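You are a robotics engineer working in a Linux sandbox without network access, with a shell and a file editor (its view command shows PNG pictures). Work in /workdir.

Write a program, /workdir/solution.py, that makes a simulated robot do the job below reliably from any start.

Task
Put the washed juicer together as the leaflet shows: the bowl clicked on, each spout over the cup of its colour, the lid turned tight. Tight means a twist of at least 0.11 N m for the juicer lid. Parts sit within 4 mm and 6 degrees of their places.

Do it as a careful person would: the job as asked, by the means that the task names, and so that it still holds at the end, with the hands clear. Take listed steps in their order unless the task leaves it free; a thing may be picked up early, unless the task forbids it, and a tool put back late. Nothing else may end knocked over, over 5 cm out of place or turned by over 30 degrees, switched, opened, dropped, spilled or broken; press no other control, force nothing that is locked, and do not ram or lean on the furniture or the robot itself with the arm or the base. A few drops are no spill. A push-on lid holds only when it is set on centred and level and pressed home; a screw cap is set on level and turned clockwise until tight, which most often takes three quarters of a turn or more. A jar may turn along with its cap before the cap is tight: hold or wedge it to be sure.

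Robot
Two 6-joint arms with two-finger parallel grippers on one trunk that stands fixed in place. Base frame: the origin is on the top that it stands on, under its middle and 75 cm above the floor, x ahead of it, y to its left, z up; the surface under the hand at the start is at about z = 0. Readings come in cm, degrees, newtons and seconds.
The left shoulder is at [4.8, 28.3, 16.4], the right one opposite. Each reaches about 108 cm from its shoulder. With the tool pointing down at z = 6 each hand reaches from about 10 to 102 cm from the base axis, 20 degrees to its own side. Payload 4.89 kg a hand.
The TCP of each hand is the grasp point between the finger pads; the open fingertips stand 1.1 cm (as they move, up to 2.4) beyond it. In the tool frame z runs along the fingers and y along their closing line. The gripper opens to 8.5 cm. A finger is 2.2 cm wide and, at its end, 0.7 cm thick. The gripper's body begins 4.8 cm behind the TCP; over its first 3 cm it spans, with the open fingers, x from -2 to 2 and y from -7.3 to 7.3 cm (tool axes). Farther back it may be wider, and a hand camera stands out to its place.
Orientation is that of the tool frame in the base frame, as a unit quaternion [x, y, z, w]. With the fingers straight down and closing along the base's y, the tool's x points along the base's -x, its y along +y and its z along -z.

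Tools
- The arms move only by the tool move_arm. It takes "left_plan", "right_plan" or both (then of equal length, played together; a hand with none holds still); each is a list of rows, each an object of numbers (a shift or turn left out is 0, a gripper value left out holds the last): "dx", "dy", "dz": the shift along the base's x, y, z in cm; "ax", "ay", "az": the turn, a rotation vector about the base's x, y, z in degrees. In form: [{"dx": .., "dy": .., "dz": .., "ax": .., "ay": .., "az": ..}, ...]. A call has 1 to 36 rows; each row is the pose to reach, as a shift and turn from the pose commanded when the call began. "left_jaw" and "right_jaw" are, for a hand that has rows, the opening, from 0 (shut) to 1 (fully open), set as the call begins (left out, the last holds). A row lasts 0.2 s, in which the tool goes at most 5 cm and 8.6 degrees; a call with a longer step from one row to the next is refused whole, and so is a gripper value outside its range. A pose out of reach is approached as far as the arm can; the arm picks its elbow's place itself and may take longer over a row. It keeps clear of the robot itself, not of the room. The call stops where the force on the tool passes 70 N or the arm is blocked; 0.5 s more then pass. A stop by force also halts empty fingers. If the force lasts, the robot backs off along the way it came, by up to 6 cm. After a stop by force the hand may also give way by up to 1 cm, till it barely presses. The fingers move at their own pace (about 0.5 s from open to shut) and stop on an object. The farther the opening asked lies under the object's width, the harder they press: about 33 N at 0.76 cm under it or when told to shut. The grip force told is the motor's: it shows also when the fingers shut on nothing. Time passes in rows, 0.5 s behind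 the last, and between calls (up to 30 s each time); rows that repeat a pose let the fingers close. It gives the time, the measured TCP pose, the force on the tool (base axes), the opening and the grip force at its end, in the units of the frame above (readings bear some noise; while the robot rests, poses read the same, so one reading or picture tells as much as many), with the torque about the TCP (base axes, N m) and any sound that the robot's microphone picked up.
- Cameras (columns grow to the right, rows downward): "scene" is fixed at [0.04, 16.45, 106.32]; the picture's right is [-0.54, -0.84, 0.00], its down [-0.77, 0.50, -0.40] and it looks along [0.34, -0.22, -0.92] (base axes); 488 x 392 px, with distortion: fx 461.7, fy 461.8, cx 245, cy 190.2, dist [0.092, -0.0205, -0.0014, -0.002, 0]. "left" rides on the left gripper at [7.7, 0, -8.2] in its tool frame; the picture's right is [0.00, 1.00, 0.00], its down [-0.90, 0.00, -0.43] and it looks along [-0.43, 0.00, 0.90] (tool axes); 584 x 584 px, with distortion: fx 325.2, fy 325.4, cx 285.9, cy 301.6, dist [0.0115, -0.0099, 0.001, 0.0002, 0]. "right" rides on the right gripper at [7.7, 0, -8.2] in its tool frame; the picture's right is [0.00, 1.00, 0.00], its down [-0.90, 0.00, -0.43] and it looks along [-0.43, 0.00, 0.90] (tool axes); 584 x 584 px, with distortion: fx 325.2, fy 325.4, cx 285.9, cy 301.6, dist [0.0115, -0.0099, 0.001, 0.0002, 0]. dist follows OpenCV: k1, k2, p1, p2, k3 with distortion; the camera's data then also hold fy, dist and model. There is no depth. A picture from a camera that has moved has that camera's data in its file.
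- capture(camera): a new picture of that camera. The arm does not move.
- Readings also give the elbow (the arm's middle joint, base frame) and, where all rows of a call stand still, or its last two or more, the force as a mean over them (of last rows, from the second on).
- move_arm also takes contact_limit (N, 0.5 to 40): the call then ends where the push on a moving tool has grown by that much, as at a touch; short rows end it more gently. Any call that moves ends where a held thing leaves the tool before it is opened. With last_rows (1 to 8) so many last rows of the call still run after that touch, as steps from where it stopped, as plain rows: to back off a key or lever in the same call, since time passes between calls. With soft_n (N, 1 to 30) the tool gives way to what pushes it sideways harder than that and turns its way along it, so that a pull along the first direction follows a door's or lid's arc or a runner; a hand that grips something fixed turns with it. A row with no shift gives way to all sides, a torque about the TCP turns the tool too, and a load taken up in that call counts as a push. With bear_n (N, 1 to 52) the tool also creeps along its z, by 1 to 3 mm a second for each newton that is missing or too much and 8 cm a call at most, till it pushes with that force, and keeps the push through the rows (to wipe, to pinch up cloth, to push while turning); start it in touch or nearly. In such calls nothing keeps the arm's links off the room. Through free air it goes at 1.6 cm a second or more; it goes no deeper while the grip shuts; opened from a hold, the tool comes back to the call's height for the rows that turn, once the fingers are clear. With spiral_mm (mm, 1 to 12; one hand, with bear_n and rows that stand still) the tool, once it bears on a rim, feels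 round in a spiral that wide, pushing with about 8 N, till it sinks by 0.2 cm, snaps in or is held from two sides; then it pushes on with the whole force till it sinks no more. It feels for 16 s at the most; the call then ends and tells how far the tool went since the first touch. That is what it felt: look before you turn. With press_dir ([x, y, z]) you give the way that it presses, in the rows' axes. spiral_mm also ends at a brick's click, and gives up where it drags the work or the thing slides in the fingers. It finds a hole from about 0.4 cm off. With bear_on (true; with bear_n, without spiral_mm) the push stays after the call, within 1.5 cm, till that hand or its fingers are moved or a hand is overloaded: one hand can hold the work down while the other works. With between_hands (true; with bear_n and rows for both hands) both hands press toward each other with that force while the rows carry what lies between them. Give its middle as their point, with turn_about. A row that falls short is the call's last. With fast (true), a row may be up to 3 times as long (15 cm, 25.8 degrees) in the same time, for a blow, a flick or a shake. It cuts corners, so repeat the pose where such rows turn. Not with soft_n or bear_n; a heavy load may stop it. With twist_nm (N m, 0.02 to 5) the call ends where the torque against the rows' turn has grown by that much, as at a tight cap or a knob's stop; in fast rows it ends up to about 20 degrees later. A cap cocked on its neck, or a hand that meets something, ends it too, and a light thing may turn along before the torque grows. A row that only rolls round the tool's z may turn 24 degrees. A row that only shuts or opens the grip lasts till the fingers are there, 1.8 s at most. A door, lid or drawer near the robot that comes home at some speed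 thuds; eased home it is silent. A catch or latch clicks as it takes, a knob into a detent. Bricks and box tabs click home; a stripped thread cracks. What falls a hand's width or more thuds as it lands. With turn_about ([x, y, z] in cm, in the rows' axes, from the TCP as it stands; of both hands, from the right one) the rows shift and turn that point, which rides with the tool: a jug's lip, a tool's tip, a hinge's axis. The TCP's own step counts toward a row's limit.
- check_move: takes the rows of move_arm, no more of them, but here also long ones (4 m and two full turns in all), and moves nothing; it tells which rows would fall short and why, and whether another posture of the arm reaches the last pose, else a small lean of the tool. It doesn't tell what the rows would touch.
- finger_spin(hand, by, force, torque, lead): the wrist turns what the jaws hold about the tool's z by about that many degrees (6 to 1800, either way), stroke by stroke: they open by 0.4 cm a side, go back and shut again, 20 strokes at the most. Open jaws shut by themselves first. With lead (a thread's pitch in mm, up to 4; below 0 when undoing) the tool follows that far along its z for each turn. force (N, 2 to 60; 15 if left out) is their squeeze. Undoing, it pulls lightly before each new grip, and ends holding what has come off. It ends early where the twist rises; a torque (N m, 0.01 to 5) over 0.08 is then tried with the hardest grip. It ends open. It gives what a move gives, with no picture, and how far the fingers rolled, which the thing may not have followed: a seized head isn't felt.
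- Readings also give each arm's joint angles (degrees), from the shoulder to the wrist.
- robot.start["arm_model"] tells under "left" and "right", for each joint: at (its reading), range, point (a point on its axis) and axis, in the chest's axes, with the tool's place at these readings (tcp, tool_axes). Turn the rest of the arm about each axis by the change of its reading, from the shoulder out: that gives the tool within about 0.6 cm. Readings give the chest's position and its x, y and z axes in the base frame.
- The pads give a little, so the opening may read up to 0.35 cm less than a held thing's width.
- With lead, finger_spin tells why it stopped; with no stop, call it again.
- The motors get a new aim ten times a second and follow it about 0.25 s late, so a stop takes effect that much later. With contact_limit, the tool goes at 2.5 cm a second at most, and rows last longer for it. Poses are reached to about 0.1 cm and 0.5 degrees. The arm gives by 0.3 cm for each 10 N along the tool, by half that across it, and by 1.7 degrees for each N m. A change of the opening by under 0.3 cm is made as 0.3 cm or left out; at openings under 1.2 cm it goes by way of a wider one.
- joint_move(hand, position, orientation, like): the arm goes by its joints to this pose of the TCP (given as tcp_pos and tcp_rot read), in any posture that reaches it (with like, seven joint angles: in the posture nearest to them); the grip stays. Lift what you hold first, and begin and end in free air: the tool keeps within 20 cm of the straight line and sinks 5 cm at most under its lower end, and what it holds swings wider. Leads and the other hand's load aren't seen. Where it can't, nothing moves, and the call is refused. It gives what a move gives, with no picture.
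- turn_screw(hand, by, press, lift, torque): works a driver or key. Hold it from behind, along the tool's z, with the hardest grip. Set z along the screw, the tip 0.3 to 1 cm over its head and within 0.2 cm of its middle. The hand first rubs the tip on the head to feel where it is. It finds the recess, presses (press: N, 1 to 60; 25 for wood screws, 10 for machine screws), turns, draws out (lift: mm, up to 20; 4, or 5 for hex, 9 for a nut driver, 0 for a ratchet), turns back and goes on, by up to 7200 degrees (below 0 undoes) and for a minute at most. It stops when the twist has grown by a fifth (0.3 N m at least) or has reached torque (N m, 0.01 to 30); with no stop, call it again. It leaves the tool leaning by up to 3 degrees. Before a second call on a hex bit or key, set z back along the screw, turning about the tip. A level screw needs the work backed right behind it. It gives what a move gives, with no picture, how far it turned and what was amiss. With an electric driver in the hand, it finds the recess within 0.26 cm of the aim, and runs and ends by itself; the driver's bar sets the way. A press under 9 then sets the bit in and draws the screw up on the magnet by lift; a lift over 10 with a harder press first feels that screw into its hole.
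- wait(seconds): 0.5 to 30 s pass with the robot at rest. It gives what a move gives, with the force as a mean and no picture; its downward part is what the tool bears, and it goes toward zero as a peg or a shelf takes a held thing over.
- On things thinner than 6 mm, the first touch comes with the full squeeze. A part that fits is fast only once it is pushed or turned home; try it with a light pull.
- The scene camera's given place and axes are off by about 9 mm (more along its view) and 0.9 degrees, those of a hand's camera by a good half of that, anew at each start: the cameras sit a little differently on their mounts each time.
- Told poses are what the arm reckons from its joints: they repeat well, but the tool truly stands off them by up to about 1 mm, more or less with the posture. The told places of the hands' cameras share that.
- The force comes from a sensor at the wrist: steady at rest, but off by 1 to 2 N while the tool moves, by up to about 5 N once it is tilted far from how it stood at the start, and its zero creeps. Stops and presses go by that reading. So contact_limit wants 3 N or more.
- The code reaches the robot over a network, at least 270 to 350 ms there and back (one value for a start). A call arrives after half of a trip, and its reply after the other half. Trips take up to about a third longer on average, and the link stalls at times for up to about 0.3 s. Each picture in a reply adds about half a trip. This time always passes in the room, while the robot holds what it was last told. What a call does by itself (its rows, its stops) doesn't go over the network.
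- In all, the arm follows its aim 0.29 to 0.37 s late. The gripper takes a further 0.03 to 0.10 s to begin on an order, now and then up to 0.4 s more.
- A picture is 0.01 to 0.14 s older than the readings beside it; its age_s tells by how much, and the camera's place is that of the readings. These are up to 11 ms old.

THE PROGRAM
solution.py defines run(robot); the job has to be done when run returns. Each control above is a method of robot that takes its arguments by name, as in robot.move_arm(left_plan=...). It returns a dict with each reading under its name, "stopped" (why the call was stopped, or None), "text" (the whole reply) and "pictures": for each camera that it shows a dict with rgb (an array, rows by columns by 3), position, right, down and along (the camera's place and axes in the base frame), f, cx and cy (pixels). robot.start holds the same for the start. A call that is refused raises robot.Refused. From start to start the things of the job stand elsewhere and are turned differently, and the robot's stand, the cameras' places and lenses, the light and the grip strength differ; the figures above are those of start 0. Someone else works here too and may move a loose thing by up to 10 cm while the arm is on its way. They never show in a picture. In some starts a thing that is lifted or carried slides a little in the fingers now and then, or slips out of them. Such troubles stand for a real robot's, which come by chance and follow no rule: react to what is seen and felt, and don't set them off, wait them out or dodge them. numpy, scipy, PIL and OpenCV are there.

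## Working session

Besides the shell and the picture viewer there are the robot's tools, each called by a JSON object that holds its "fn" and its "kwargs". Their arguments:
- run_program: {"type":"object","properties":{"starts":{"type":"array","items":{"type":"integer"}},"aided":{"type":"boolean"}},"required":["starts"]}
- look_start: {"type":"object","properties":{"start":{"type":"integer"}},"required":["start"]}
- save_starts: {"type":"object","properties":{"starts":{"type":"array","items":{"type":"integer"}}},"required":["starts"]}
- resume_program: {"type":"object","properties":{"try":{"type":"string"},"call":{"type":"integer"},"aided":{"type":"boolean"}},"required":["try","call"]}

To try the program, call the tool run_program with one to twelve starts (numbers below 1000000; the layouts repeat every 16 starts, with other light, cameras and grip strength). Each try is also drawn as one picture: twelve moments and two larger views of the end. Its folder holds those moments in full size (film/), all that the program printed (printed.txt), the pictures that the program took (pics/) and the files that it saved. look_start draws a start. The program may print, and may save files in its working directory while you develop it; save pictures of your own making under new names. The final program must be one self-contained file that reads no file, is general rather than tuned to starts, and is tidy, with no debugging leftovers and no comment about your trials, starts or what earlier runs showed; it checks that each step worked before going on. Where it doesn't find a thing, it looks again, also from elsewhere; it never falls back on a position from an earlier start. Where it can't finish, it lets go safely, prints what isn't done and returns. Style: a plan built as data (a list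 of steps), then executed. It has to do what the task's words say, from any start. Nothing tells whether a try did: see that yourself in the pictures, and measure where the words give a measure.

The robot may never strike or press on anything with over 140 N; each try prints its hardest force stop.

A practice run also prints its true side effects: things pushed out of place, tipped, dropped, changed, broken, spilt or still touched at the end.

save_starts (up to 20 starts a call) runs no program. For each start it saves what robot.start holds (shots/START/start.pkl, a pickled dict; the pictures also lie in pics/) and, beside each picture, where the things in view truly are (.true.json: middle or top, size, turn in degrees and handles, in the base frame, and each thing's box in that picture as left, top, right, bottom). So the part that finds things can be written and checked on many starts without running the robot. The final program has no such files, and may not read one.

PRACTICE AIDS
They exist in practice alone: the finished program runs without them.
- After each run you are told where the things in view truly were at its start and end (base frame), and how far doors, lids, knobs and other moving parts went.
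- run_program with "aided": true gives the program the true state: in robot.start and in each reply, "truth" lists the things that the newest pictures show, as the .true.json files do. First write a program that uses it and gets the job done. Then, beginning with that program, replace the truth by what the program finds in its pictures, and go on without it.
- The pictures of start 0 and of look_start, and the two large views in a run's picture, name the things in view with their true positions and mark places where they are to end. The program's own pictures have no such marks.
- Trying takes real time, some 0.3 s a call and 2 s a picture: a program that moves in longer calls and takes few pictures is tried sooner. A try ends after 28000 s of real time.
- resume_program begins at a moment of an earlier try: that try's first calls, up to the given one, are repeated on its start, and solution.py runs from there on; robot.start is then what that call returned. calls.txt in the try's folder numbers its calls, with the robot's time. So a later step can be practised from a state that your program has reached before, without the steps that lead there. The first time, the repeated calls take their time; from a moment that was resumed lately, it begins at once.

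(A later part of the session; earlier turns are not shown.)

View /tmp/pulp_check.png

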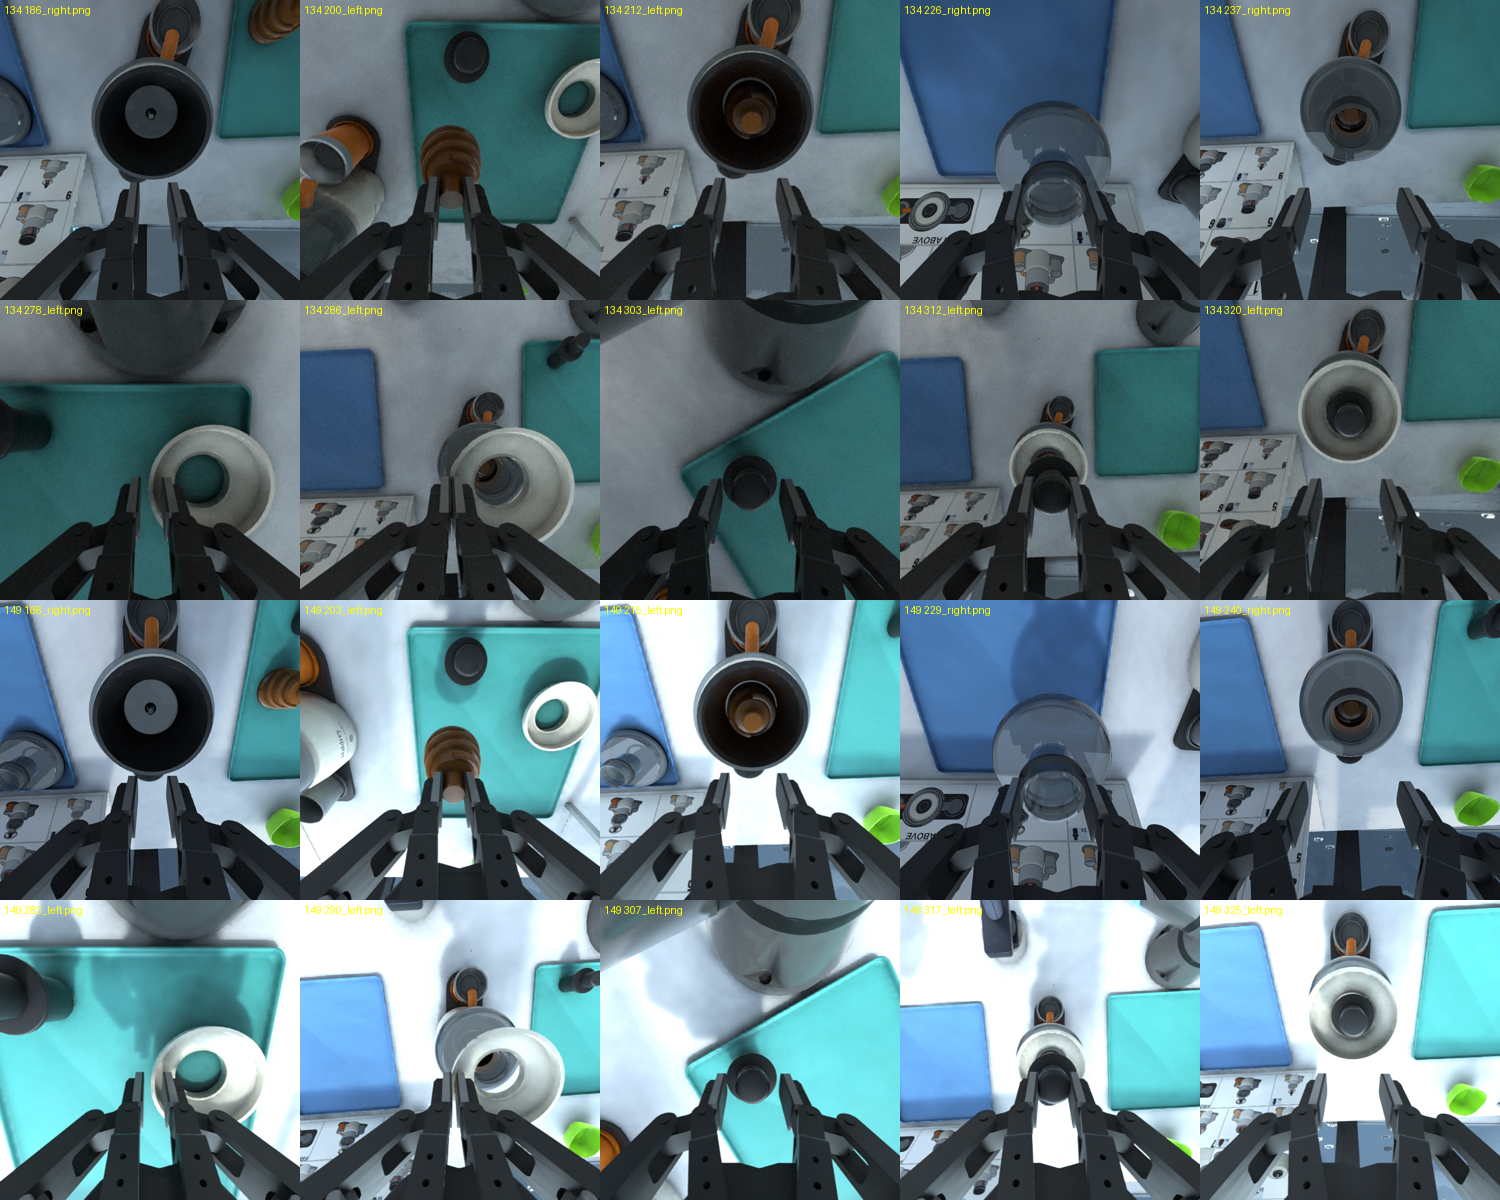

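{"fn": "run_program", "kwargs": {"starts": [152,153,154,155,156,157,158,159,160,161,162,163]}}

```text
start 152: the program ran to its end; ended at 580 s after 300 calls; force stops 0; side effects: none; picture: runs/037_start152/film.png
truly, at the start (base frame, cm): juicer base middle [39.5, -6.2, 5.5], turned -93.0 degrees; juice cup middle [28.5, -30.3, 3.4], turned 126.0 degrees; pulp cup middle [45.8, -44.1, 3.4], turned -90.0 degrees; juice sieve middle [36.6, -42.6, 1.4], turned -90.0 degrees; hopper middle [30.0, 32.1, 2.1], turned -67.0 degrees; strainer basket middle [25.4, -42.4, 4.1], turned -90.0 degrees; auger middle [32.3, 14.9, 4.1], turned -90.0 degrees; pusher middle [23.3, 16.4, 4.4], turned -90.0 degrees; juicing bowl middle [45.4, 22.3, 4.2], turned 100.0 degrees; juicer lid middle [43.1, -29.8, 4.2], turned -90.0 degrees; square bowl middle [62.7, 28.2, 2.2], turned -129.0 degrees; wire rack middle [58.3, 54.7, 8.6], turned -87.0 degrees; square bowl middle [62.0, 60.3, 17.1], turned -78.0 degrees; teal tray middle [34.8, 22.4, 0.6], turned -90.0 degrees; square bowl middle [52.5, 60.2, 17.2], turned -93.0 degrees
truly, at the end (base frame, cm): juicer base middle [39.5, -6.2, 5.5], turned -93.0 degrees; juice cup middle [38.9, -15.9, 3.7], turned -161.0 degrees; pulp cup middle [40.1, 3.7, 3.7], turned -18.0 degrees; juice sieve middle [38.9, -15.8, 6.8], turned -41.0 degrees; hopper middle [39.4, -6.3, 22.5], turned -72.0 degrees; pusher middle [39.4, -6.1, 21.4], turned -93.0 degrees; juicing bowl middle [39.4, -6.2, 11.8], turned -93.0 degrees; juicer lid middle [39.5, -6.2, 18.5], turned 87.0 degrees; square bowl middle [53.6, 47.2, 17.1], turned -75.0 degrees; square bowl middle [52.5, 60.2, 17.2], turned -93.0 degrees; blue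 tray middle [34.8, -35.6, 0.6], turned -90.0 degrees; wire rack middle [58.3, 54.7, 8.6], turned -87.0 degrees; square bowl middle [62.0, 60.3, 17.1], turned -78.0 degrees; juicer leaflet middle [61.8, -36.6, 13.3], turned -90.0 degrees; teal tray middle [34.8, 22.4, 0.6], turned -90.0 degrees
Trouble: lifting the lid was stopped in row 10 (right hand): the held thing left the tool.
The juicer is put together.

start 153: the program ran to its end; ended at 535 s after 279 calls; force stops 0; side effects: none; picture: runs/037_start153/film.png
truly, at the start (base frame, cm): juicer base middle [38.3, 3.3, 5.5], turned 90.0 degrees; juice cup middle [31.2, -18.1, 3.4], turned 95.0 degrees; pulp cup middle [47.1, -32.1, 3.4], turned 86.0 degrees; juice sieve middle [36.4, -32.4, 1.4], turned -91.0 degrees; hopper middle [25.7, 38.7, 2.1], turned -85.0 degrees; strainer basket middle [23.9, -28.3, 4.1], turned -80.0 degrees; auger middle [33.3, 25.0, 4.1], turned -85.0 degrees; pusher middle [24.2, 25.7, 4.4], turned -85.0 degrees; juicing bowl middle [46.3, 39.4, 4.2], turned 3.0 degrees; juicer lid middle [43.2, -19.8, 4.2], turned -91.0 degrees; square bowl middle [54.6, 58.2, 17.1], turned -78.0 degrees; square bowl middle [54.1, 71.2, 17.2], turned -96.0 degrees; wire rack middle [59.6, 65.4, 8.6], turned -90.0 degrees; juicer leaflet middle [61.8, -26.6, 13.3], turned -90.0 degrees; square bowl middle [63.6, 70.9, 17.1], turned -81.0 degrees; square bowl middle [63.7, 40.3, 2.2], turned -84.0 degrees
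truly, at the end (base frame, cm): juicer base middle [38.3, 3.3, 5.5], turned 90.0 degrees; juice cup middle [38.2, 13.0, 3.7], turned 170.0 degrees; pulp cup middle [38.2, -6.6, 3.7], turned 161.0 degrees; juice sieve middle [38.2, 13.0, 6.8], turned -31.0 degrees; hopper middle [38.3, 3.3, 22.5], turned -131.0 degrees; pusher middle [38.3, 3.2, 21.4], turned -85.0 degrees; juicing bowl middle [38.3, 3.3, 11.8], turned 89.0 degrees; juicer lid middle [38.3, 3.3, 18.5], turned 88.0 degrees; square bowl middle [54.6, 58.2, 17.1], turned -78.0 degrees; teal tray middle [35.2, 32.7, 0.6], turned -85.0 degrees; blue tray middle [34.7, -25.4, 0.6], turned -91.0 degrees; square bowl middle [54.1, 71.2, 17.2], turned -96.0 degrees; juicer leaflet middle [61.8, -26.6, 13.3], turned -90.0 degrees; wire rack middle [59.6, 65.4, 8.6], turned -90.0 degrees
The juicer is put together.

start 154: the program ran to its end; ended at 587 s after 319 calls; force stops 0; side effects: none; picture: runs/037_start154/film.png
truly, at the start (base frame, cm): juicer base middle [32.0, 14.0, 5.5], turned -10.0 degrees; juice cup middle [27.9, -12.6, 3.4], turned 112.0 degrees; pulp cup middle [45.7, -30.3, 3.4], turned -90.0 degrees; juice sieve middle [36.5, -28.8, 1.4], turned -90.0 degrees; hopper middle [22.7, 42.3, 2.1], turned 115.0 degrees; strainer basket middle [25.3, -28.7, 4.1], turned -90.0 degrees; auger middle [32.3, 29.9, 4.1], turned -90.0 degrees; pusher middle [23.3, 31.4, 4.4], turned -90.0 degrees; juicing bowl middle [43.3, 37.3, 4.2], turned -90.0 degrees; juicer lid middle [42.9, -16.0, 4.2], turned -90.0 degrees; square bowl middle [54.5, 62.0, 17.1], turned -78.0 degrees; square bowl middle [54.0, 75.1, 17.2], turned -96.0 degrees; wire rack middle [59.6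, 69.3, 8.6], turned -90.0 degrees; square bowl middle [63.5, 74.7, 17.1], turned -81.0 degrees; teal tray middle [34.8, 37.4, 0.6], turned -90.0 degrees; square bowl middle [64.0, 39.6, 2.2], turned -89.0 degrees
truly, at the end (base frame, cm): juicer base middle [32.0, 14.0, 5.5], turned -10.0 degrees; juice cup middle [41.6, 12.4, 3.7], turned 116.0 degrees; pulp cup middle [22.4, 15.8, 3.7], turned -92.0 degrees; juice sieve middle [41.7, 12.4, 6.8], turned -85.0 degrees; hopper middle [32.0, 14.1, 22.5], turned 114.0 degrees; pusher middle [32.1, 14.0, 21.4], turned -85.0 degrees; juicing bowl middle [32.0, 14.0, 11.8], turned -11.0 degrees; juicer lid middle [32.0, 14.0, 18.5], turned 100.0 degrees; teal tray middle [34.8, 37.4, 0.6], turned -90.0 degrees; blue tray middle [34.7, -21.8, 0.6], turned -90.0 degrees; juicer leaflet middle [61.9, -23.5, 13.3], turned -90.0 degrees
Trouble: lifting the lid was stopped in row 5 (right hand): the held thing left the tool.
The juicer is put together.

start 155: the program ran to its end; ended at 590 s after 301 calls; force stops 0; side effects: none; picture: runs/037_start155/film.png
truly, at the start (base frame, cm): juicer base middle [35.2, -5.9, 5.5], turned -20.0 degrees; juice cup middle [31.4, -26.9, 3.4], turned 33.0 degrees; pulp cup middle [45.8, -44.1, 3.4], turned -90.0 degrees; juice sieve middle [36.6, -42.6, 1.4], turned -90.0 degrees; hopper middle [30.0, 28.2, 2.1], turned 46.0 degrees; strainer basket middle [24.7, -38.6, 4.1], turned -1.0 degrees; auger middle [31.4, 15.5, 4.1], turned -94.0 degrees; pusher middle [22.5, 17.6, 4.4], turned -94.0 degrees; juicing bowl middle [43.5, 23.4, 4.2], turned 90.0 degrees; juicer lid middle [43.1, -29.8, 4.2], turned -90.0 degrees; square bowl middle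 [61.9, 26.5, 2.2], turned -100.0 degrees; square bowl middle [47.4, 48.3, 17.1], turned -78.0 degrees; juicer leaflet middle [61.8, -36.6, 13.3], turned -90.0 degrees; wire rack middle [52.5, 55.5, 8.6], turned -90.0 degrees; teal tray middle [34.4, 22.8, 0.6], turned -94.0 degrees; blue tray middle [34.8, -35.6, 0.6], turned -90.0 degrees
truly, at the end (base frame, cm): juicer base middle [35.2, -5.9, 5.5], turned -20.0 degrees; juice cup middle [44.3, -9.4, 3.7], turned 27.0 degrees; pulp cup middle [26.0, -2.5, 3.7], turned -100.0 degrees; juice sieve middle [44.3, -9.4, 6.8], turned -96.0 degrees; hopper middle [35.3, -5.9, 22.5], turned 39.0 degrees; pusher middle [35.3, -6.0, 21.4], turned -99.0 degrees; juicing bowl middle [35.2, -5.9, 11.8], turned -20.0 degrees; juicer lid middle [35.2, -5.9, 18.5], turned 88.0 degrees; square bowl middle [47.4, 48.3, 17.1], turned -78.0 degrees; square bowl middle [47.0, 61.4, 17.2], turned -96.0 degrees; wire rack middle [52.5, 55.5, 8.6], turned -90.0 degrees; square bowl middle [56.5, 61.0, 17.1], turned -81.0 degrees; blue tray middle [34.8, -35.6, 0.6], turned -90.0 degrees; juicer leaflet middle [61.8, -36.6, 13.3], turned -90.0 degrees; teal tray middle [34.4, 22.8, 0.6], turned -94.0 degrees
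Trouble: lifting the lid was stopped in row 9 (right hand): the held thing left the tool.
The juicer is put together.

start 156: the program ran to its end; ended at 527 s after 297 calls; force stops 0; side effects: none; picture: runs/037_start156/film.png
truly, at the start (base frame, cm): juicer base middle [31.2, 7.7, 5.5], turned -5.0 degrees; juice cup middle [19.2, -20.1, 3.4], turned 137.0 degrees; pulp cup middle [40.5, -34.0, 3.4], turned -90.0 degrees; juice sieve middle [31.3, -32.4, 1.4], turned -90.0 degrees; hopper middle [25.2, 40.7, 2.1], turned -67.0 degrees; strainer basket middle [18.4, -30.9, 4.1], turned 87.0 degrees; auger middle [27.3, 24.9, 4.1], turned -90.0 degrees; pusher middle [18.3, 26.4, 4.4], turned -90.0 degrees; juicing bowl middle [38.3, 32.3, 4.2], turned -90.0 degrees; juicer lid middle [36.3, -20.3, 4.2], turned -90.0 degrees; square bowl middle [48.9, 56.8, 17.1], turned -80.0 degrees; wire rack middle [54.2, 63.8, 8.6], turned -92.0 degrees; square bowl middle [58.3, 69.2, 17.1], turned -83.0 degrees; square bowl middle [48.8, 69.8, 17.2], turned -98.0 degrees; square bowl middle [58.8, 39.3, 2.2], turned -71.0 degrees; juicer leaflet middle [56.8, -26.6, 13.3], turned -90.0 degrees
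truly, at the end (base frame, cm): juicer base middle [31.2, 7.7, 5.5], turned -5.0 degrees; pulp cup middle [21.4, 8.7, 3.7], turned -96.0 degrees; juice sieve middle [40.9, 6.9, 6.8], turned -96.0 degrees; hopper middle [31.1, 7.7, 22.5], turned -76.0 degrees; pusher middle [31.3, 7.8, 21.4], turned -65.0 degrees; juicing bowl middle [31.2, 7.7, 11.8], turned -6.0 degrees; juicer lid middle [31.2, 7.7, 18.5], turned 85.0 degrees; square bowl middle [48.9, 56.8, 17.1], turned -80.0 degrees; teal tray middle [29.8, 32.4, 0.6], turned -90.0 degrees; square bowl middle [48.8, 69.8, 17.2], turned -98.0 degrees; juicer leaflet middle [56.8, -26.6, 13.3], turned -90.0 degrees; wire rack middle [54.2, 63.8, 8.6], turned -92.0 degrees; blue tray middle [29.5, -25.4, 0.6], turned -90.0 degrees; square bowl middle [58.8, 39.3, 2.2], turned -71.0 degrees
The juicer is put together.

start 157: the program ran to its end; ended at 537 s after 280 calls; force stops 0; side effects: none; picture: runs/037_start157/film.png
truly, at the start (base frame, cm): juicer base middle [33.9, -2.2, 5.5], turned -33.0 degrees; juice cup middle [22.3, -21.1, 3.4], turned 116.0 degrees; pulp cup middle [44.0, -40.2, 3.4], turned 97.0 degrees; juice sieve middle [36.6, -37.6, 1.4], turned -90.0 degrees; hopper middle [28.0, 33.8, 2.1], turned -137.0 degrees; strainer basket middle [23.6, -38.1, 4.1], turned -94.0 degrees; auger middle [32.3, 19.9, 4.1], turned -90.0 degrees; pusher middle [23.3, 21.4, 4.4], turned -90.0 degrees; juicing bowl middle [43.3, 27.4, 4.2], turned -90.0 degrees; juicer lid middle [43.1, -24.8, 4.2], turned -90.0 degrees; square bowl middle [52.9, 51.4, 17.1], turned -77.0 degrees; square bowl middle [62.7, 32.5, 2.2], turned -84.0 degrees; juicer leaflet middle [61.8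, -31.6, 13.3], turned -90.0 degrees; teal tray middle [34.8, 27.4, 0.6], turned -90.0 degrees; wire rack middle [57.9, 58.7, 8.6], turned -89.0 degrees; blue tray middle [34.8, -30.6, 0.6], turned -90.0 degrees
truly, at the end (base frame, cm): juicer base middle [33.9, -2.2, 5.5], turned -33.0 degrees; juice cup middle [42.2, -7.6, 3.7], turned 97.0 degrees; pulp cup middle [25.8, 3.1, 3.7], turned 79.0 degrees; juice sieve middle [42.1, -7.5, 6.8], turned -93.0 degrees; hopper middle [33.9, -2.2, 22.5], turned -138.0 degrees; pusher middle [33.9, -2.2, 21.4], turned -93.0 degrees; juicing bowl middle [34.0, -2.3, 11.8], turned -34.0 degrees; juicer lid middle [33.9, -2.2, 18.5], turned 86.0 degrees; blue tray middle [34.8, -30.6, 0.6], turned -90.0 degrees; teal tray middle [34.8, 27.4, 0.6], turned -90.0 degrees; wire rack middle [57.9, 58.7, 8.6], turned -89.0 degrees; juicer leaflet middle [61.8, -31.6, 13.3], turned -90.0 degrees
The juicer is put together.

start 158: the program ran to its end; ended at 509 s after 291 calls; force stops 0; side effects: none; picture: runs/037_start158/film.png
truly, at the start (base frame, cm): juicer base middle [35.2, -2.7, 5.5], turned 2.0 degrees; juice cup middle [29.4, -21.2, 3.4], turned 43.0 degrees; pulp cup middle [45.8, -34.1, 3.4], turned -90.0 degrees; juice sieve middle [36.6, -32.6, 1.4], turned -90.0 degrees; hopper middle [23.1, 42.2, 2.1], turned -87.0 degrees; strainer basket middle [25.4, -32.4, 4.1], turned -90.0 degrees; auger middle [32.3, 24.9, 4.1], turned -90.0 degrees; pusher middle [23.3, 26.4, 4.4], turned -90.0 degrees; juicing bowl middle [43.3, 32.3, 4.2], turned -90.0 degrees; juicer lid middle [43.1, -19.8, 4.2], turned -90.0 degrees; square bowl middle [47.3, 57.1, 17.1], turned -72.0 degrees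; wire rack middle [51.6, 64.9, 8.6], turned -84.0 degrees; square bowl middle [54.9, 70.7, 17.1], turned -75.0 degrees; square bowl middle [45.4, 70.0, 17.2], turned -90.0 degrees; square bowl middle [65.9, 40.4, 2.2], turned -89.0 degrees; teal tray middle [34.8, 32.4, 0.6], turned -90.0 degrees
truly, at the end (base frame, cm): juicer base middle [35.2, -2.7, 5.5], turned 2.0 degrees; juice cup middle [45.0, -2.2, 3.7], turned 30.0 degrees; pulp cup middle [25.3, -3.1, 3.7], turned -88.0 degrees; juice sieve middle [45.0, -2.2, 6.8], turned -88.0 degrees; hopper middle [35.2, -2.7, 22.5], turned -88.0 degrees; pusher middle [35.2, -2.7, 21.4], turned -88.0 degrees; juicing bowl middle [35.2, -2.7, 11.8], turned 2.0 degrees; juicer lid middle [35.2, -2.7, 18.5], turned 92.0 degrees; teal tray middle [34.8, 32.4, 0.6], turned -90.0 degrees; wire rack middle [51.6, 64.9, 8.6], turned -84.0 degrees; blue tray middle [34.8, -25.6, 0.6], turned -90.0 degrees; juicer leaflet middle [61.8, -26.6, 13.3], turned -90.0 degrees
The juicer is put together.

start 159: the program ran to its end; ended at 534 s after 311 calls; force stops 0; side effects: none; picture: runs/037_start159/film.png
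truly, at the start (base frame, cm): juicer base middle [25.7, 0.8, 5.5], turned 179.0 degrees; juice cup middle [25.8, -16.4, 3.4], turned 40.0 degrees; pulp cup middle [40.8, -34.1, 3.4], turned -90.0 degrees; juice sieve middle [31.6, -32.6, 1.4], turned -90.0 degrees; hopper middle [23.6, 37.9, 2.1], turned -89.0 degrees; strainer basket middle [19.8, -34.2, 4.1], turned 13.0 degrees; auger middle [27.1, 25.4, 4.1], turned -90.0 degrees; pusher middle [18.1, 27.0, 4.4], turned -90.0 degrees; juicing bowl middle [39.5, 38.2, 4.2], turned 15.0 degrees; juicer lid middle [38.1, -19.8, 4.2], turned -90.0 degrees; square bowl middle [47.7, 58.0, 17.1], turned -75.0 degrees; wire rack middle [52.5, 65.4, 8.6], turned -88.0 degrees; square bowl middle [46.6, 71.0, 17.2], turned -93.0 degrees; square bowl middle [56.1, 71.1, 17.1], turned -79.0 degrees; square bowl middle [60.3, 39.0, 2.2], turned -86.0 degrees; juicer leaflet middle [56.8, -26.2, 13.3], turned -91.0 degrees
truly, at the end (base frame, cm): juicer base middle [25.7, 0.8, 5.5], turned 179.0 degrees; pulp cup middle [35.5, 0.6, 3.7], turned -91.0 degrees; juice sieve middle [16.0, 0.9, 6.8], turned -91.0 degrees; hopper middle [25.7, 0.8, 22.5], turned -62.0 degrees; pusher middle [25.7, 0.8, 21.4], turned -46.0 degrees; juicing bowl middle [25.7, 0.8, 11.8], turned 178.0 degrees; juicer lid middle [25.7, 0.8, 18.5], turned 88.0 degrees; square bowl middle [47.7, 58.0, 17.1], turned -75.0 degrees; teal tray middle [29.7, 32.9, 0.6], turned -90.0 degrees; juicer leaflet middle [56.8, -26.2, 13.3], turned -91.0 degrees; blue tray middle [29.8, -25.6, 0.6], turned -90.0 degrees; wire rack middle [52.5, 65.4, 8.6], turned -88.0 degrees; square bowl middle [60.3, 39.0, 2.2], turned -86.0 degrees
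The juicer is put together.

start 160: the program ran to its end; ended at 536 s after 280 calls; force stops 0; side effects: none; picture: runs/037_start160/film.png
truly, at the start (base frame, cm): juicer base middle [33.4, -4.0, 5.5], turned 9.0 degrees; juice cup middle [26.4, -24.6, 3.4], turned 61.0 degrees; pulp cup middle [45.8, -39.1, 3.4], turned -90.0 degrees; juice sieve middle [36.6, -37.6, 1.4], turned -90.0 degrees; hopper middle [30.3, 32.1, 2.1], turned -15.0 degrees; strainer basket middle [24.3, -38.7, 4.1], turned 40.0 degrees; auger middle [32.4, 20.6, 4.1], turned -93.0 degrees; pusher middle [23.4, 22.5, 4.4], turned -93.0 degrees; juicing bowl middle [43.7, 27.6, 4.2], turned -93.0 degrees; juicer lid middle [43.1, -24.8, 4.2], turned -90.0 degrees; square bowl middle [54.1, 52.7, 17.1], turned -78.0 degrees; square bowl middle [62.8, 35.2, 2.2], turned -113.0 degrees; juicer leaflet middle [61.8, -29.7, 13.3], turned -90.0 degrees; wire rack middle [59.2, 59.9, 8.6], turned -90.0 degrees; teal tray middle [35.2, 28.0, 0.6], turned -93.0 degrees; blue tray middle [34.8, -30.6, 0.6], turned -90.0 degrees
truly, at the end (base frame, cm): juicer base middle [33.5, -4.0, 5.5], turned 9.0 degrees; juice cup middle [43.2, -2.4, 3.7], turned 55.0 degrees; pulp cup middle [23.8, -5.6, 3.7], turned -96.0 degrees; juice sieve middle [43.2, -2.4, 6.8], turned -96.0 degrees; hopper middle [33.4, -3.9, 22.5], turned -20.0 degrees; pusher middle [33.4, -4.0, 21.4], turned -98.0 degrees; juicing bowl middle [33.5, -3.9, 11.8], turned 9.0 degrees; juicer lid middle [33.5, -4.0, 18.5], turned 84.0 degrees; square bowl middle [54.1, 52.7, 17.1], turned -78.0 degrees; blue tray middle [34.8, -30.6, 0.6], turned -90.0 degrees; teal tray middle [35.2, 28.0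, 0.6], turned -93.0 degrees; wire rack middle [59.2, 59.9, 8.6], turned -90.0 degrees; juicer leaflet middle [61.8, -29.7, 13.3], turned -90.0 degrees
The juicer is put together.

start 161: the program ran to its end; ended at 579 s after 294 calls; force stops 0; side effects: none; picture: runs/037_start161/film.png
truly, at the start (base frame, cm): juicer base middle [38.1, 1.5, 5.5], turned -161.0 degrees; juice cup middle [31.2, -25.1, 3.4], turned 98.0 degrees; pulp cup middle [45.8, -39.1, 3.4], turned -90.0 degrees; juice sieve middle [36.0, -39.7, 1.4], turned 135.0 degrees; hopper middle [23.0, 32.9, 2.1], turned 70.0 degrees; strainer basket middle [25.4, -37.4, 4.1], turned -90.0 degrees; auger middle [32.3, 19.9, 4.1], turned -90.0 degrees; pusher middle [23.3, 21.4, 4.4], turned -90.0 degrees; juicing bowl middle [45.3, 30.6, 4.2], turned 75.0 degrees; juicer lid middle [43.1, -24.8, 4.2], turned -90.0 degrees; square bowl middle [54.0, 52.4, 17.1], turned -80.0 degrees; teal tray middle [34.8, 27.4, 0.6], turned -90.0 degrees; square bowl middle [53.9, 65.4, 17.2], turned -98.0 degrees; wire rack middle [59.3, 59.4, 8.6], turned -92.0 degrees; square bowl middle [63.5, 35.0, 2.2], turned -72.0 degrees; square bowl middle [63.4, 64.8, 17.1], turned -83.0 degrees
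truly, at the end (base frame, cm): juicer base middle [38.1, 1.5, 5.5], turned -161.0 degrees; juice cup middle [28.9, -1.6, 3.7], turned 101.0 degrees; pulp cup middle [47.4, 4.7, 3.7], turned -79.0 degrees; juice sieve middle [28.9, -1.6, 6.8], turned 139.0 degrees; hopper middle [38.1, 1.5, 22.5], turned 49.0 degrees; pusher middle [38.2, 1.5, 21.4], turned -86.0 degrees; juicing bowl middle [38.1, 1.5, 11.8], turned -161.0 degrees; juicer lid middle [38.1, 1.5, 18.5], turned 94.0 degrees; square bowl middle [54.0, 52.4, 17.1], turned -80.0 degrees; blue tray middle [34.8, -30.6, 0.6], turned -90.0 degrees; teal tray middle [34.8, 27.4, 0.6], turned -90.0 degrees; wire rack middle [59.3, 59.4, 8.6], turned -92.0 degrees; juicer leaflet middle [61.6, -32.2, 13.3], turned -91.0 degrees
Trouble: the pulp cup is not where it was.
The juicer is put together.

start 162: the program ran to its end; ended at 547 s after 291 calls; force stops 0; side effects: none; picture: runs/037_start162/film.png
truly, at the start (base frame, cm): juicer base middle [25.1, 4.1, 5.5], turned -34.0 degrees; juice cup middle [25.9, -19.2, 3.4], turned 21.0 degrees; pulp cup middle [40.5, -31.3, 3.4], turned 88.0 degrees; juice sieve middle [31.6, -32.6, 1.4], turned -90.0 degrees; hopper middle [26.2, 37.4, 2.1], turned 69.0 degrees; strainer basket middle [20.4, -32.4, 4.1], turned -90.0 degrees; auger middle [27.9, 25.0, 4.1], turned -91.0 degrees; pusher middle [18.9, 26.6, 4.4], turned -91.0 degrees; juicing bowl middle [39.0, 32.3, 4.2], turned -91.0 degrees; juicer lid middle [38.1, -19.8, 4.2], turned -90.0 degrees; square bowl middle [50.0, 57.1, 17.1], turned -78.0 degrees; square bowl middle [49.5, 70.1, 17.2], turned -96.0 degrees; wire rack middle [55.0, 64.4, 8.6], turned -90.0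 degrees; square bowl middle [59.0, 69.8, 17.1], turned -81.0 degrees; square bowl middle [58.3, 40.8, 2.2], turned -88.0 degrees; teal tray middle [30.5, 32.5, 0.6], turned -91.0 degrees
truly, at the end (base frame, cm): juicer base middle [25.1, 4.1, 5.5], turned -35.0 degrees; juice cup middle [33.2, -1.5, 3.7], turned 1.0 degrees; pulp cup middle [17.1, 9.5, 3.7], turned 68.0 degrees; juice sieve middle [33.3, -1.5, 6.8], turned -95.0 degrees; hopper middle [25.1, 4.1, 22.5], turned 37.0 degrees; pusher middle [25.2, 4.0, 21.4], turned -141.0 degrees; juicing bowl middle [25.2, 4.1, 11.8], turned -35.0 degrees; juicer lid middle [25.1, 4.1, 18.5], turned 85.0 degrees; teal tray middle [30.5, 32.5, 0.6], turned -91.0 degrees; juicer leaflet middle [56.8, -26.6, 13.3], turned -90.0 degrees; blue tray middle [29.8, -25.6, 0.6], turned -90.0 degrees; wire rack middle [55.0, 64.4, 8.6], turned -90.0 degrees; square bowl middle [58.3, 40.8, 2.2], turned -88.0 degrees
The juicer is put together.

start 163: the program ran to its end; ended at 530 s after 291 calls; force stops 0; side effects: none; picture: runs/037_start163/film.png
truly, at the start (base frame, cm): juicer base middle [39.5, -0.6, 5.5], turned -180.0 degrees; juice cup middle [29.6, -22.3, 3.4], turned 51.0 degrees; pulp cup middle [45.4, -39.4, 3.4], turned -92.0 degrees; juice sieve middle [36.3, -37.7, 1.4], turned -92.0 degrees; hopper middle [22.2, 35.2, 2.1], turned -82.0 degrees; strainer basket middle [25.4, -35.8, 4.1], turned 84.0 degrees; auger middle [31.7, 20.3, 4.1], turned -91.0 degrees; pusher middle [22.8, 22.0, 4.4], turned -91.0 degrees; juicing bowl middle [42.8, 27.6, 4.2], turned -91.0 degrees; juicer lid middle [43.2, -25.1, 4.2], turned -92.0 degrees; square bowl middle [52.8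, 53.1, 17.1], turned -81.0 degrees; square bowl middle [62.5, 65.3, 17.1], turned -85.0 degrees; wire rack middle [58.3, 60.0, 8.6], turned -93.0 degrees; square bowl middle [53.1, 66.2, 17.2], turned -99.0 degrees; juicer leaflet middle [61.8, -31.6, 13.3], turned -90.0 degrees; square bowl middle [61.2, 31.5, 2.2], turned -100.0 degrees
truly, at the end (base frame, cm): juicer base middle [39.5, -0.6, 5.5], turned -180.0 degrees; juice cup middle [29.7, -0.6, 3.7], turned 46.0 degrees; pulp cup middle [49.3, -0.6, 3.7], turned -92.0 degrees; juice sieve middle [29.7, -0.5, 6.8], turned -103.0 degrees; hopper middle [39.4, -0.7, 22.5], turned -85.0 degrees; pusher middle [39.5, -0.6, 21.4], turned -98.0 degrees; juicing bowl middle [39.4, -0.6, 11.8], turned -180.0 degrees; juicer lid middle [39.5, -0.6, 18.5], turned 88.0 degrees; square bowl middle [52.8, 53.1, 17.1], turned -81.0 degrees; blue tray middle [34.7, -30.6, 0.6], turned -92.0 degrees; teal tray middle [34.3, 27.8, 0.6], turned -91.0 degrees; wire rack middle [58.3, 60.0, 8.6], turned -93.0 degrees; juicer leaflet middle [61.8, -31.6, 13.3], turned -90.0 degrees; square bowl middle [62.5, 65.3, 17.1], turned -85.0 degrees
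The juicer is put together.
```

```bash
cd /workdir; head -c 1500 runs/037_start154/calls.txt; echo ...; grep -n "twist" runs/037_start154/calls.txt | cut -c1-260 | tail -30
```

```text
1 3.8 s move_arm
2 7.3 s move_arm
3 7.7 s capture
4 9.8 s move_arm
5 10.1 s capture
6 13.9 s move_arm
7 14.2 s capture
8 17.9 s move_arm
9 18.3 s capture
10 21.8 s move_arm
11 22.1 s capture
12 25.9 s move_arm
13 26.2 s capture
14 29.8 s move_arm
15 30.1 s capture
16 32.4 s move_arm
17 32.8 s capture
18 34.9 s move_arm
19 35.2 s capture
20 37.4 s move_arm
21 37.7 s capture
22 48.0 s move_arm
23 48.4 s capture
24 51.5 s move_arm
25 51.9 s capture
26 55.6 s move_arm
27 55.9 s capture
28 59.5 s move_arm
29 59.8 s capture
30 63.5 s move_arm
31 63.8 s capture
32 67.3 s move_arm
33 67.7 s capture
34 71.3 s move_arm
35 71.6 s capture
36 74.0 s move_arm
37 74.3 s capture
38 76.5 s move_arm
39 76.9 s capture
40 79.1 s move_arm
41 79.5 s capture
42 86.8 s check_move
43 87.1 s check_move
44 90.1 s move_arm
45 90.4 s capture
46 91.8 s move_arm
47 94.9 s move_arm
48 95.2 s capture
49 97.4 s move_arm
50 99.3 s move_arm
51 101.2 s move_arm
52 105.4 s move_arm
53 105.7 s capture
54 110.0 s move_arm
55 110.4 s capture
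56 112.5 s move_arm
57 112.8 s capture
58 114.2 s move_arm
59 119.0 s move_arm
60 121.7 s move_arm
61 123.7 s move_arm
62 125.4 s move_arm
63 125.7 s capture
64 126.5 s check_move
65 126.9 s check_move
66 130.0 s move_arm
67 130.3 s capture
68 131.7 s move_arm
69 134.8 s move_arm
70 135.2 s capture
71 137.3 s move_arm
72 139.2 s move_arm
73 141.2 s move_arm
74 145.3 s move_arm
75 145.6 s capture
76 149.2 s move_arm
77 149.5 s capture
78 151.6 s move_arm
79 152.0 s capture
80 153...
```

```bash
cd /workdir; grep -n "def " src/c_job.py; grep -n -i "lid" src/c_job.py | head -80
```

```text
29:    def grip(self, yaw, lean, side):
34:    def bodies(self, T):
57:def sighting(views, part, guess, free, others, floor=(-0.4, 1)):
70:def standing(views, part, others):
80:def fallen(views, part, others, spot, half, heights):
92:def in_hand(views, part, held):
107:def slide(view, part, T):
114:def juicer_bodies(base, fitted):
120:def overlap(body, other):
133:    def __init__(self, robot):
147:    def juicer(self, arm, but=None):
151:    def bodies(self, arm, but=None):
154:    def place(self, arm, part):
159:    def top(self):
163:    def clicked(self):
168:    def make_room(self, arm):
173:    def travel(self, arm, goal, jaw=None, hang=3.0):
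183:    def nearest_arm(self):
186:    def look_from(self, arm, goal, hang=3.0):
192:    def learn_base(self, side):
208:    def compare_bases(self):
216:    def survey(self, side, spots=NEAR_SPOTS, lost=None):
239:    def survey_juicer(self, arm, part):
249:    def search(self, part):
263:    def confirm(self, arm, part):
275:    def expect_juicer(self, arm, view, load):
283:    def follow_juicer(self):
297:    def awkwardness(self, arm, part, at, grip):
314:    def in_reach(self, arm, part, hand):
322:    def choose_grip(self, part):
350:    def take(self, arm, part, grip):
373:    def set_down(self, arm, part, grip, turn):
375:        def hand(held, foot):
403:    def put_back(self):
415:    def inspect(self, arm, part, z):
437:    def check(self, arm, part, z, fast=True):
448:    def regrip(self, arm, part):
467:    def stroke(self, arm, held):
471:        def turn(angle, **options):
493:    def put(self, part):
508:    def click(self, part):
522:    def tighten(self, part):
540:    def recover(self):
548:    def clear_hands(self):
575:def attempt(robot, action, *arguments):
585:def run(robot):
21:    slack: float = 0.3   # from how far above its place it slides home by itself
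48:JUICER_LID = Part('lid', LID, z=14.7, mouth=16.8, width=4.5, depth=1.35, opening=6.6, on=JUICING_BOWL, proud=0.35,
50:JUICER_HOPPER = Part('hopper', HOPPER, z=20.9, mouth=22.2, width=0.3, depth=0.85, opening=1.5, wall=4.39, on=JUICER_LID,
52:JUICER_PUSHER = Part('pusher', PUSHER, z=17.45, mouth=24.2, width=2.5, depth=2.0, opening=4.3, on=JUICER_LID, slack=1.0,
54:PARTS = [PULP_CUP, JUICE_CUP, JUICE_SIEVE, JUICING_BOWL, BASKET, JUICER_AUGER, JUICER_LID, JUICER_HOPPER, JUICER_PUSHER]
107:def slide(view, part, T):
370:        if slide(arm.look(), part, arm.pose @ inverse(grip)) > 0.8:
381:        # The lid is let go just short of its thread: forced onto it, it would unclick the bowl.
446:    # ---- turning the lid
449:        """Takes hold of the lid where it sits. Returns the lid's pose in the hand."""
468:        """Turns the gripped lid clockwise as far as the wrist goes. Returns whether it became tight."""
469:        axis = pose(*moved(held, np.array([0, 0, LID.height]))[:2])
499:            del self.loose[part]  # a lid that lies on its thread can't be lifted
523:        """Turns the lid clockwise until it is tight."""
535:            raise Trouble('the lid is not tight yet')
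538:            raise Trouble('the lid is not home')
566:    ('set the lid on the bowl', Job.put, JUICER_LID),
567:    ('turn the lid tight', Job.tighten, JUICER_LID),
568:    ('set the hopper on the lid', Job.put, JUICER_HOPPER),
```

```bash
cd /workdir; sed -n 345,600p src/c_job.py
```

```text
                return arm, part.grip(pair[0], lean, side), pair[1] - pair[0]
        raise Trouble(f'the {part.name} is out of reach')

    # ---- carrying

    def take(self, arm, part, grip):
        """Picks the part up, and lifts it gently until it is clear of its neighbours."""
        above, near = (pose(z=part.depth + gap) @ grip for gap in (2, 0.5))
        self.travel(arm, self.loose[part] @ above, jaw=part.opening)
        T = self.confirm(arm, part)
        hand = T @ grip
        arm.go(T @ above)
        if arm.go(T @ near, hand, step=0.4, contact_limit=5):
            self.snags.append(hand)
            raise Trouble(f'the fingers met something on the way down to the {part.name}')
        if np.linalg.norm((self.confirm(arm, part) @ grip - hand)[:3, 3]) > 0.35:
            raise Trouble(f'the {part.name} has shifted')
        self.load = arm, part, T, grip
        del self.loose[part]
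        arm.shut(part.width)
        if not arm.holds(part.width):
            raise Trouble(f'the fingers missed the {part.name}')
        stopped = arm.go(shifted(hand, z=8), step=0.5, contact_limit=15)
        if stopped:
            raise Trouble(f'lifting the {part.name} was {stopped}')
        if slide(arm.look(), part, arm.pose @ inverse(grip)) > 0.8:
            raise Trouble(f'the {part.name} slips in the fingers')

    def set_down(self, arm, part, grip, turn):
        """Lowers the held part onto its place."""
        def hand(held, foot):
            place = self.place(arm, part)
            return pose(*place[:2, 3], foot, yaw_of(place) + turn) @ inverse(held)

        taken = inverse(grip)
        rest, hover, hang = part.z + part.proud, part.mouth + 1.2, hand(taken, 0)[2, 3]
        # The lid is let go just short of its thread: forced onto it, it would unclick the bowl.
        lowest = rest + (0.35 if part.screwed else -0.5)
        for offset in ((0, 0), (0.2, 0), (-0.2, 0), (0, 0.2), (0, -0.2)):
            # One look beside the juicer and one over it, so that only the part is the same in both.
            high = hand(taken, self.top() + 2.5)
            goal, views = shifted(high, *6 * heading(yaw_of(high))), []
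            for _ in range(2):
                views.append(self.look_from(arm, goal, hang))
                held = in_hand(views, part, taken)
                self.expect_juicer(arm, views[-1], (part.shape, views[-1].hand @ held))
                goal = hand(held, hover)
            held = shifted(held, *offset)
            arm.go(hand(held, hover))
            arm.tare()
            stopped = (arm.go(hand(held, hover), hand(held, rest + 0.7), step=0.25, contact_limit=4)
                       or arm.go(hand(held, lowest), step=0.12, contact_limit=4))
            gap = (arm.pose @ held)[2, 3] - rest
            note('lowered', part.name, bool(stopped), gap, arm.pose[:2, 3] - hand(held, rest)[:2, 3], arm.width)
            if (stopped or part.screwed) and gap < part.slack or arm.width < 0.05:
                return
        raise Trouble(f'the {part.name} does not go onto its place')

    def put_back(self):
        """Puts a held part back where it was taken, and frees the fingers."""
        if self.load:
            arm, part, T, grip = self.load
            hand = T @ grip
            if arm.width > 0.05:
                if apart(arm.pose, hand) > 1:
                    self.travel(arm, shifted(hand, z=3), hang=10)
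                arm.go(hand, step=0.5, contact_limit=4)
            arm.set_jaw(part.opening)
            self.load = None

    def inspect(self, arm, part, z):
        """Looks at the part from above. Returns its pose, and whether it sits level at its place with its foot at z."""
        place, others, yaw = self.place(arm, part), self.juicer(arm, but=part), yaw_of(arm.pose)
        height = max(self.top(), z + part.shape.height) + 5.5
        views = []
        for aside in (0, 5 * arm.sign):
            arm.go(shifted(arm.pose, z=height - arm.pose[2, 3]), pose(*place[:2, 3], height, yaw) @ pose(4, aside))
            views.append(arm.look())
            T = fit(views, part.shape, shifted(place, z=z - place[2, 3]), others=others)[0]
            rivals = turned(T, leans=(-8, 0, 8), rolls=(-8, 0, 8))
            T, score = reconsider(views, part.shape, T, rivals, (1.2, 1.2, 1.2), LEANING, others)
            if part.keyed:
                T = spouts_aligned(views, T, range(-20, 21, 2))
            own = inverse(self.base[arm]) @ T
            note('check', part.name, score, coordinates(own))
            askew = max(tilt_of(own), abs(yaw_of(own)) * part.keyed)
            if score > 0.35 and np.linalg.norm(own[:3, 3] - (part.x, 0, z)) < 0.35 and askew < 4:
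                return T, True
        if score < 0.35:
            raise Trouble(f'the {part.name} is not seen at its place')
        return T, False

    def check(self, arm, part, z, fast=True):
        """Notes the part as fitted if it sits well with its foot at z and is fast; else as loose, to be set on anew."""
        self.fitted.pop(part, None)
        T, seated = self.inspect(arm, part, z)
        if not (seated and fast):
            self.loose[part], self.scores[part] = T, part.plain
            raise Trouble(f'the {part.name} is not home')
        self.fitted[part] = inverse(self.base[arm]) @ T

    # ---- turning the lid

    def regrip(self, arm, part):
        """Takes hold of the lid where it sits. Returns the lid's pose in the hand."""
        grip = part.grip(115, 0, 0)
        hand = pose(*(self.base[arm] @ self.fitted[part])[:3, 3]) @ grip
        self.travel(arm, shifted(hand, z=2.5), jaw=part.opening)
        arm.tare()
        if arm.go(hand, step=0.4, contact_limit=5):
            raise Trouble(f'the fingers met something on the way down to the {part.name}')
        # A side load unclicks the bowl, so the fingers shut by degrees and the hand gives way to what it feels.
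        for gap in (0.85, 0.5, 0.18, -0.14):
            arm.set_jaw(part.width + gap)
            note('close', arm.width, arm.wrench)
            arm.play([shifted(arm.pose, *0.018 * arm.wrench[:2])] * 2)
        arm.set_jaw(0)
        note('close', arm.width, arm.wrench)
        if not arm.holds(part.width):
            raise Trouble(f'the fingers missed the {part.name}')
        return inverse(grip)

    def stroke(self, arm, held):
        """Turns the gripped lid clockwise as far as the wrist goes. Returns whether it became tight."""
        axis = pose(*moved(held, np.array([0, 0, LID.height]))[:2])

        def turn(angle, **options):
            give = 0.012 * arm.wrench[:2]
            poses = [shifted(arm.pose @ axis @ pose(yaw=-angle * share) @ inverse(axis), *give * share)
                     for share in (0.25, 0.5, 0.75, 1)]
            return arm.play(poses, bear_n=6, **options)['stopped']

        turn(0)
        snug, firm = False, 0
        for _ in range(80):
            if yaw_of(arm.pose) < -105 or not self.clicked():
                break
            stopped = turn(3) if snug else turn(20, twist_nm=0.06)
            twist = arm.wrench[5]
            note('turn', arm.wrench)
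            firm = firm + 1 if twist > 0.15 else 0
            if snug and twist > 0.3 or firm == 8:
                return True
            snug = stopped or twist > 0.06
        return False

    # ---- the steps

    def put(self, part):
        """Fetches the part and sets it on its place."""
        if part not in self.loose:
            self.search(part)
        T = self.loose[part]
        if part.screwed and apart(T, self.place(self.nearest_arm(), part)) < 0.5 and tilt_of(T) < 4:
            del self.loose[part]  # a lid that lies on its thread can't be lifted
        else:
            arm, grip, turn = self.choose_grip(part)
            self.take(arm, part, grip)
            self.set_down(arm, part, grip, turn)
            self.load = None
            arm.set_jaw(part.opening)
        self.check(self.nearest_arm(), part, part.z + part.proud)

    def click(self, part):
        """Presses the bowl home by its floor, a fingertip on either side of the drive shaft."""
        if part not in self.fitted:
            self.put(part)
        arm = self.nearest_arm()
        T = self.base[arm] @ self.fitted[part]
        floor = pose(*T[:2, 3], T[2, 3] + 1.4 + fingertip(2.2), yaw_of(arm.pose))
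        self.travel(arm, shifted(floor, z=7), jaw=2.2)
        if not arm.go(shifted(floor, z=1), step=0.5, contact_limit=5):
            for force in (22, 32, 42):
                if not self.clicked():
                    arm.play([arm.pose] * 8, bear_n=force)
        self.check(arm, part, part.z, fast=self.clicked())

    def tighten(self, part):
        """Turns the lid clockwise until it is tight."""
        if not self.clicked():
            raise Trouble('the bowl has come unclicked')
        if part not in self.fitted:
            self.put(part)
        arm = self.nearest_arm()
        try:
            tight = self.stroke(arm, self.regrip(arm, part))
        finally:
            arm.set_jaw(part.opening)
        if not tight:
            self.check(arm, part, part.z + part.proud / 2)
            raise Trouble('the lid is not tight yet')
        self.fitted[part][2, 3] = part.z
        if not self.inspect(arm, part, part.z)[1]:
            raise Trouble('the lid is not home')

    def recover(self):
        """After trouble: empties the hands and has a new look at the juicer."""
        arm = max(self.arms.values(), key=lambda arm: apart(arm.pose, arm.park))
        self.mishap = arm, arm.pose
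        self.put_back()
        if len(self.base) == len(self.arms):
            self.follow_juicer()

    def clear_hands(self):
        for arm in self.arms.values():
            self.travel(arm, arm.park)


PLAN = [
    ('find the base with the left hand', Job.learn_base, 'left'),
    ('look over the left side', Job.survey, 'left'),
    ('find the base with the right hand', Job.learn_base, 'right'),
    ('look over the right side', Job.survey, 'right'),
    ('make sure where the base stands', Job.compare_bases),
    ('stand the pulp cup in the grey ring', Job.put, PULP_CUP),
    ('stand the juice cup in the orange ring', Job.put, JUICE_CUP),
    ('hang the sieve in the juice cup', Job.put, JUICE_SIEVE),
    ('set the bowl on the base, each spout over its cup', Job.put, JUICING_BOWL),
    ('click the bowl on', Job.click, JUICING_BOWL),
    ('set the strainer basket in the bowl', Job.put, BASKET),
    ('set the auger on the shaft', Job.put, JUICER_AUGER),
    ('set the lid on the bowl', Job.put, JUICER_LID),
    ('turn the lid tight', Job.tighten, JUICER_LID),
    ('set the hopper on the lid', Job.put, JUICER_HOPPER),
    ('set the pusher in the chute', Job.put, JUICER_PUSHER),
    ('take the hands clear', Job.clear_hands),
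]
ATTEMPTS = 8


def attempt(robot, action, *arguments):
    """Runs an action. Returns whether it went well."""
    try:
        action(*arguments)
    except (Trouble, robot.Refused) as trouble:
        print(f'Trouble: {trouble}.')
        return False
    return True


def run(robot):
    job = Job(robot)
    for index, (_, action, *arguments) in enumerate(PLAN):
        for _ in range(ATTEMPTS):
            if attempt(robot, action, job, *arguments):
                break
            attempt(robot, job.recover)
        else:
            attempt(robot, job.clear_hands)
            print('Not done: ' + '; '.join(step[0] for step in PLAN[index:-1]) + '.')
            return
    print('The juicer is put together.' if job.clicked() else 'Not done: the bowl has come unclicked.')
```

```bash
cd /workdir; sed -n 205,290p runs/037_start154/calls.txt | tr '\n' ';'; echo; echo; ls runs/037_start154/pics/*.png | tail -36 | xargs -n1 basename | tr '\n' ' '
```

```text
205 394.2 s capture;206 396.4 s move_arm;207 396.7 s capture;208 398.8 s move_arm;209 399.2 s capture;210 408.8 s check_move;211 409.1 s check_move;212 411.7 s move_arm;213 412.0 s capture;214 413.4 s move_arm;215 416.1 s move_arm;216 416.4 s capture;217 418.6 s move_arm;218 420.5 s move_arm;219 422.4 s move_arm;220 426.8 s move_arm;221 427.1 s capture;222 430.6 s move_arm;223 431.0 s capture;224 433.0 s move_arm;225 433.3 s capture;226 434.7 s move_arm;227 437.9 s move_arm;228 439.6 s move_arm;229 441.5 s move_arm;230 443.2 s move_arm;231 443.6 s capture;232 448.3 s move_arm;233 450.6 s move_arm;234 452.6 s move_arm;235 453.9 s move_arm;236 455.8 s move_arm;237 457.1 s move_arm;238 458.9 s move_arm;239 460.2 s move_arm;240 461.9 s move_arm;241 463.2 s move_arm;242 465.1 s move_arm;243 466.9 s move_arm;244 468.6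 s move_arm;245 470.3 s move_arm;246 472.1 s move_arm;247 473.9 s move_arm;248 475.6 s move_arm;249 477.3 s move_arm;250 479.0 s move_arm;251 481.0 s move_arm;252 482.8 s move_arm;253 484.5 s move_arm;254 486.2 s move_arm;255 487.9 s move_arm;256 489.7 s move_arm;257 491.4 s move_arm;258 493.1 s move_arm;259 494.9 s move_arm;260 497.2 s move_arm;261 498.7 s move_arm;262 499.1 s capture;263 503.6 s move_arm;264 503.9 s check_move;265 504.3 s check_move;266 504.6 s check_move;267 504.9 s check_move;268 505.3 s check_move;269 505.6 s check_move;270 505.9 s check_move;271 506.3 s check_move;272 506.6 s check_move;273 506.9 s check_move;274 510.1 s move_arm;275 510.4 s capture;276 511.8 s move_arm;277 514.3 s move_arm;278 514.6 s capture;279 516.8 s move_arm;280 520.9 s move_arm;281 521.3 s capture;282 525.2 s move_arm;283 525.5 s capture;284 527.6 s move_arm;285 527.9 s capture;286 529.4 s move_arm;287 532.1 s move_arm;288 534.9 s move_arm;289 536.8 s move_arm;290 538.6 s move_arm;

175_right.png 177_right.png 185_right.png 190_left.png 193_left.png 199_left.png 201_left.png 203_left.png 209_left.png 211_left.png 219_left.png 224_right.png 228_right.png 236_left.png 240_right.png 242_right.png 244_right.png 249_right.png 252_right.png 257_right.png 260_right.png 262_right.png 268_right.png 301_right.png 315_left.png 318_left.png 321_left.png 323_left.png 325_left.png 332_left.png 339_left.png 342_left.png 347_left.png 350_left.png 352_left.png 359_left.png 
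```

```bash
cd /workdir; cmp solution.py /tmp/final_v3.py && cp solution.py /workdir/dev/final_v3.py && cat > solution.py <<'E'
def run(robot):
    for side in ('left', 'right'):
        print(side, 'torque', robot.start[side + '_torque'], 'force', robot.start[side + '_force'],
              'width', robot.start[side + '_gripper_width'])
    reply = robot.wait(seconds=1)
    print('at rest', reply['right_torque'], reply['right_force'])
E
```

```text
(no output)
```

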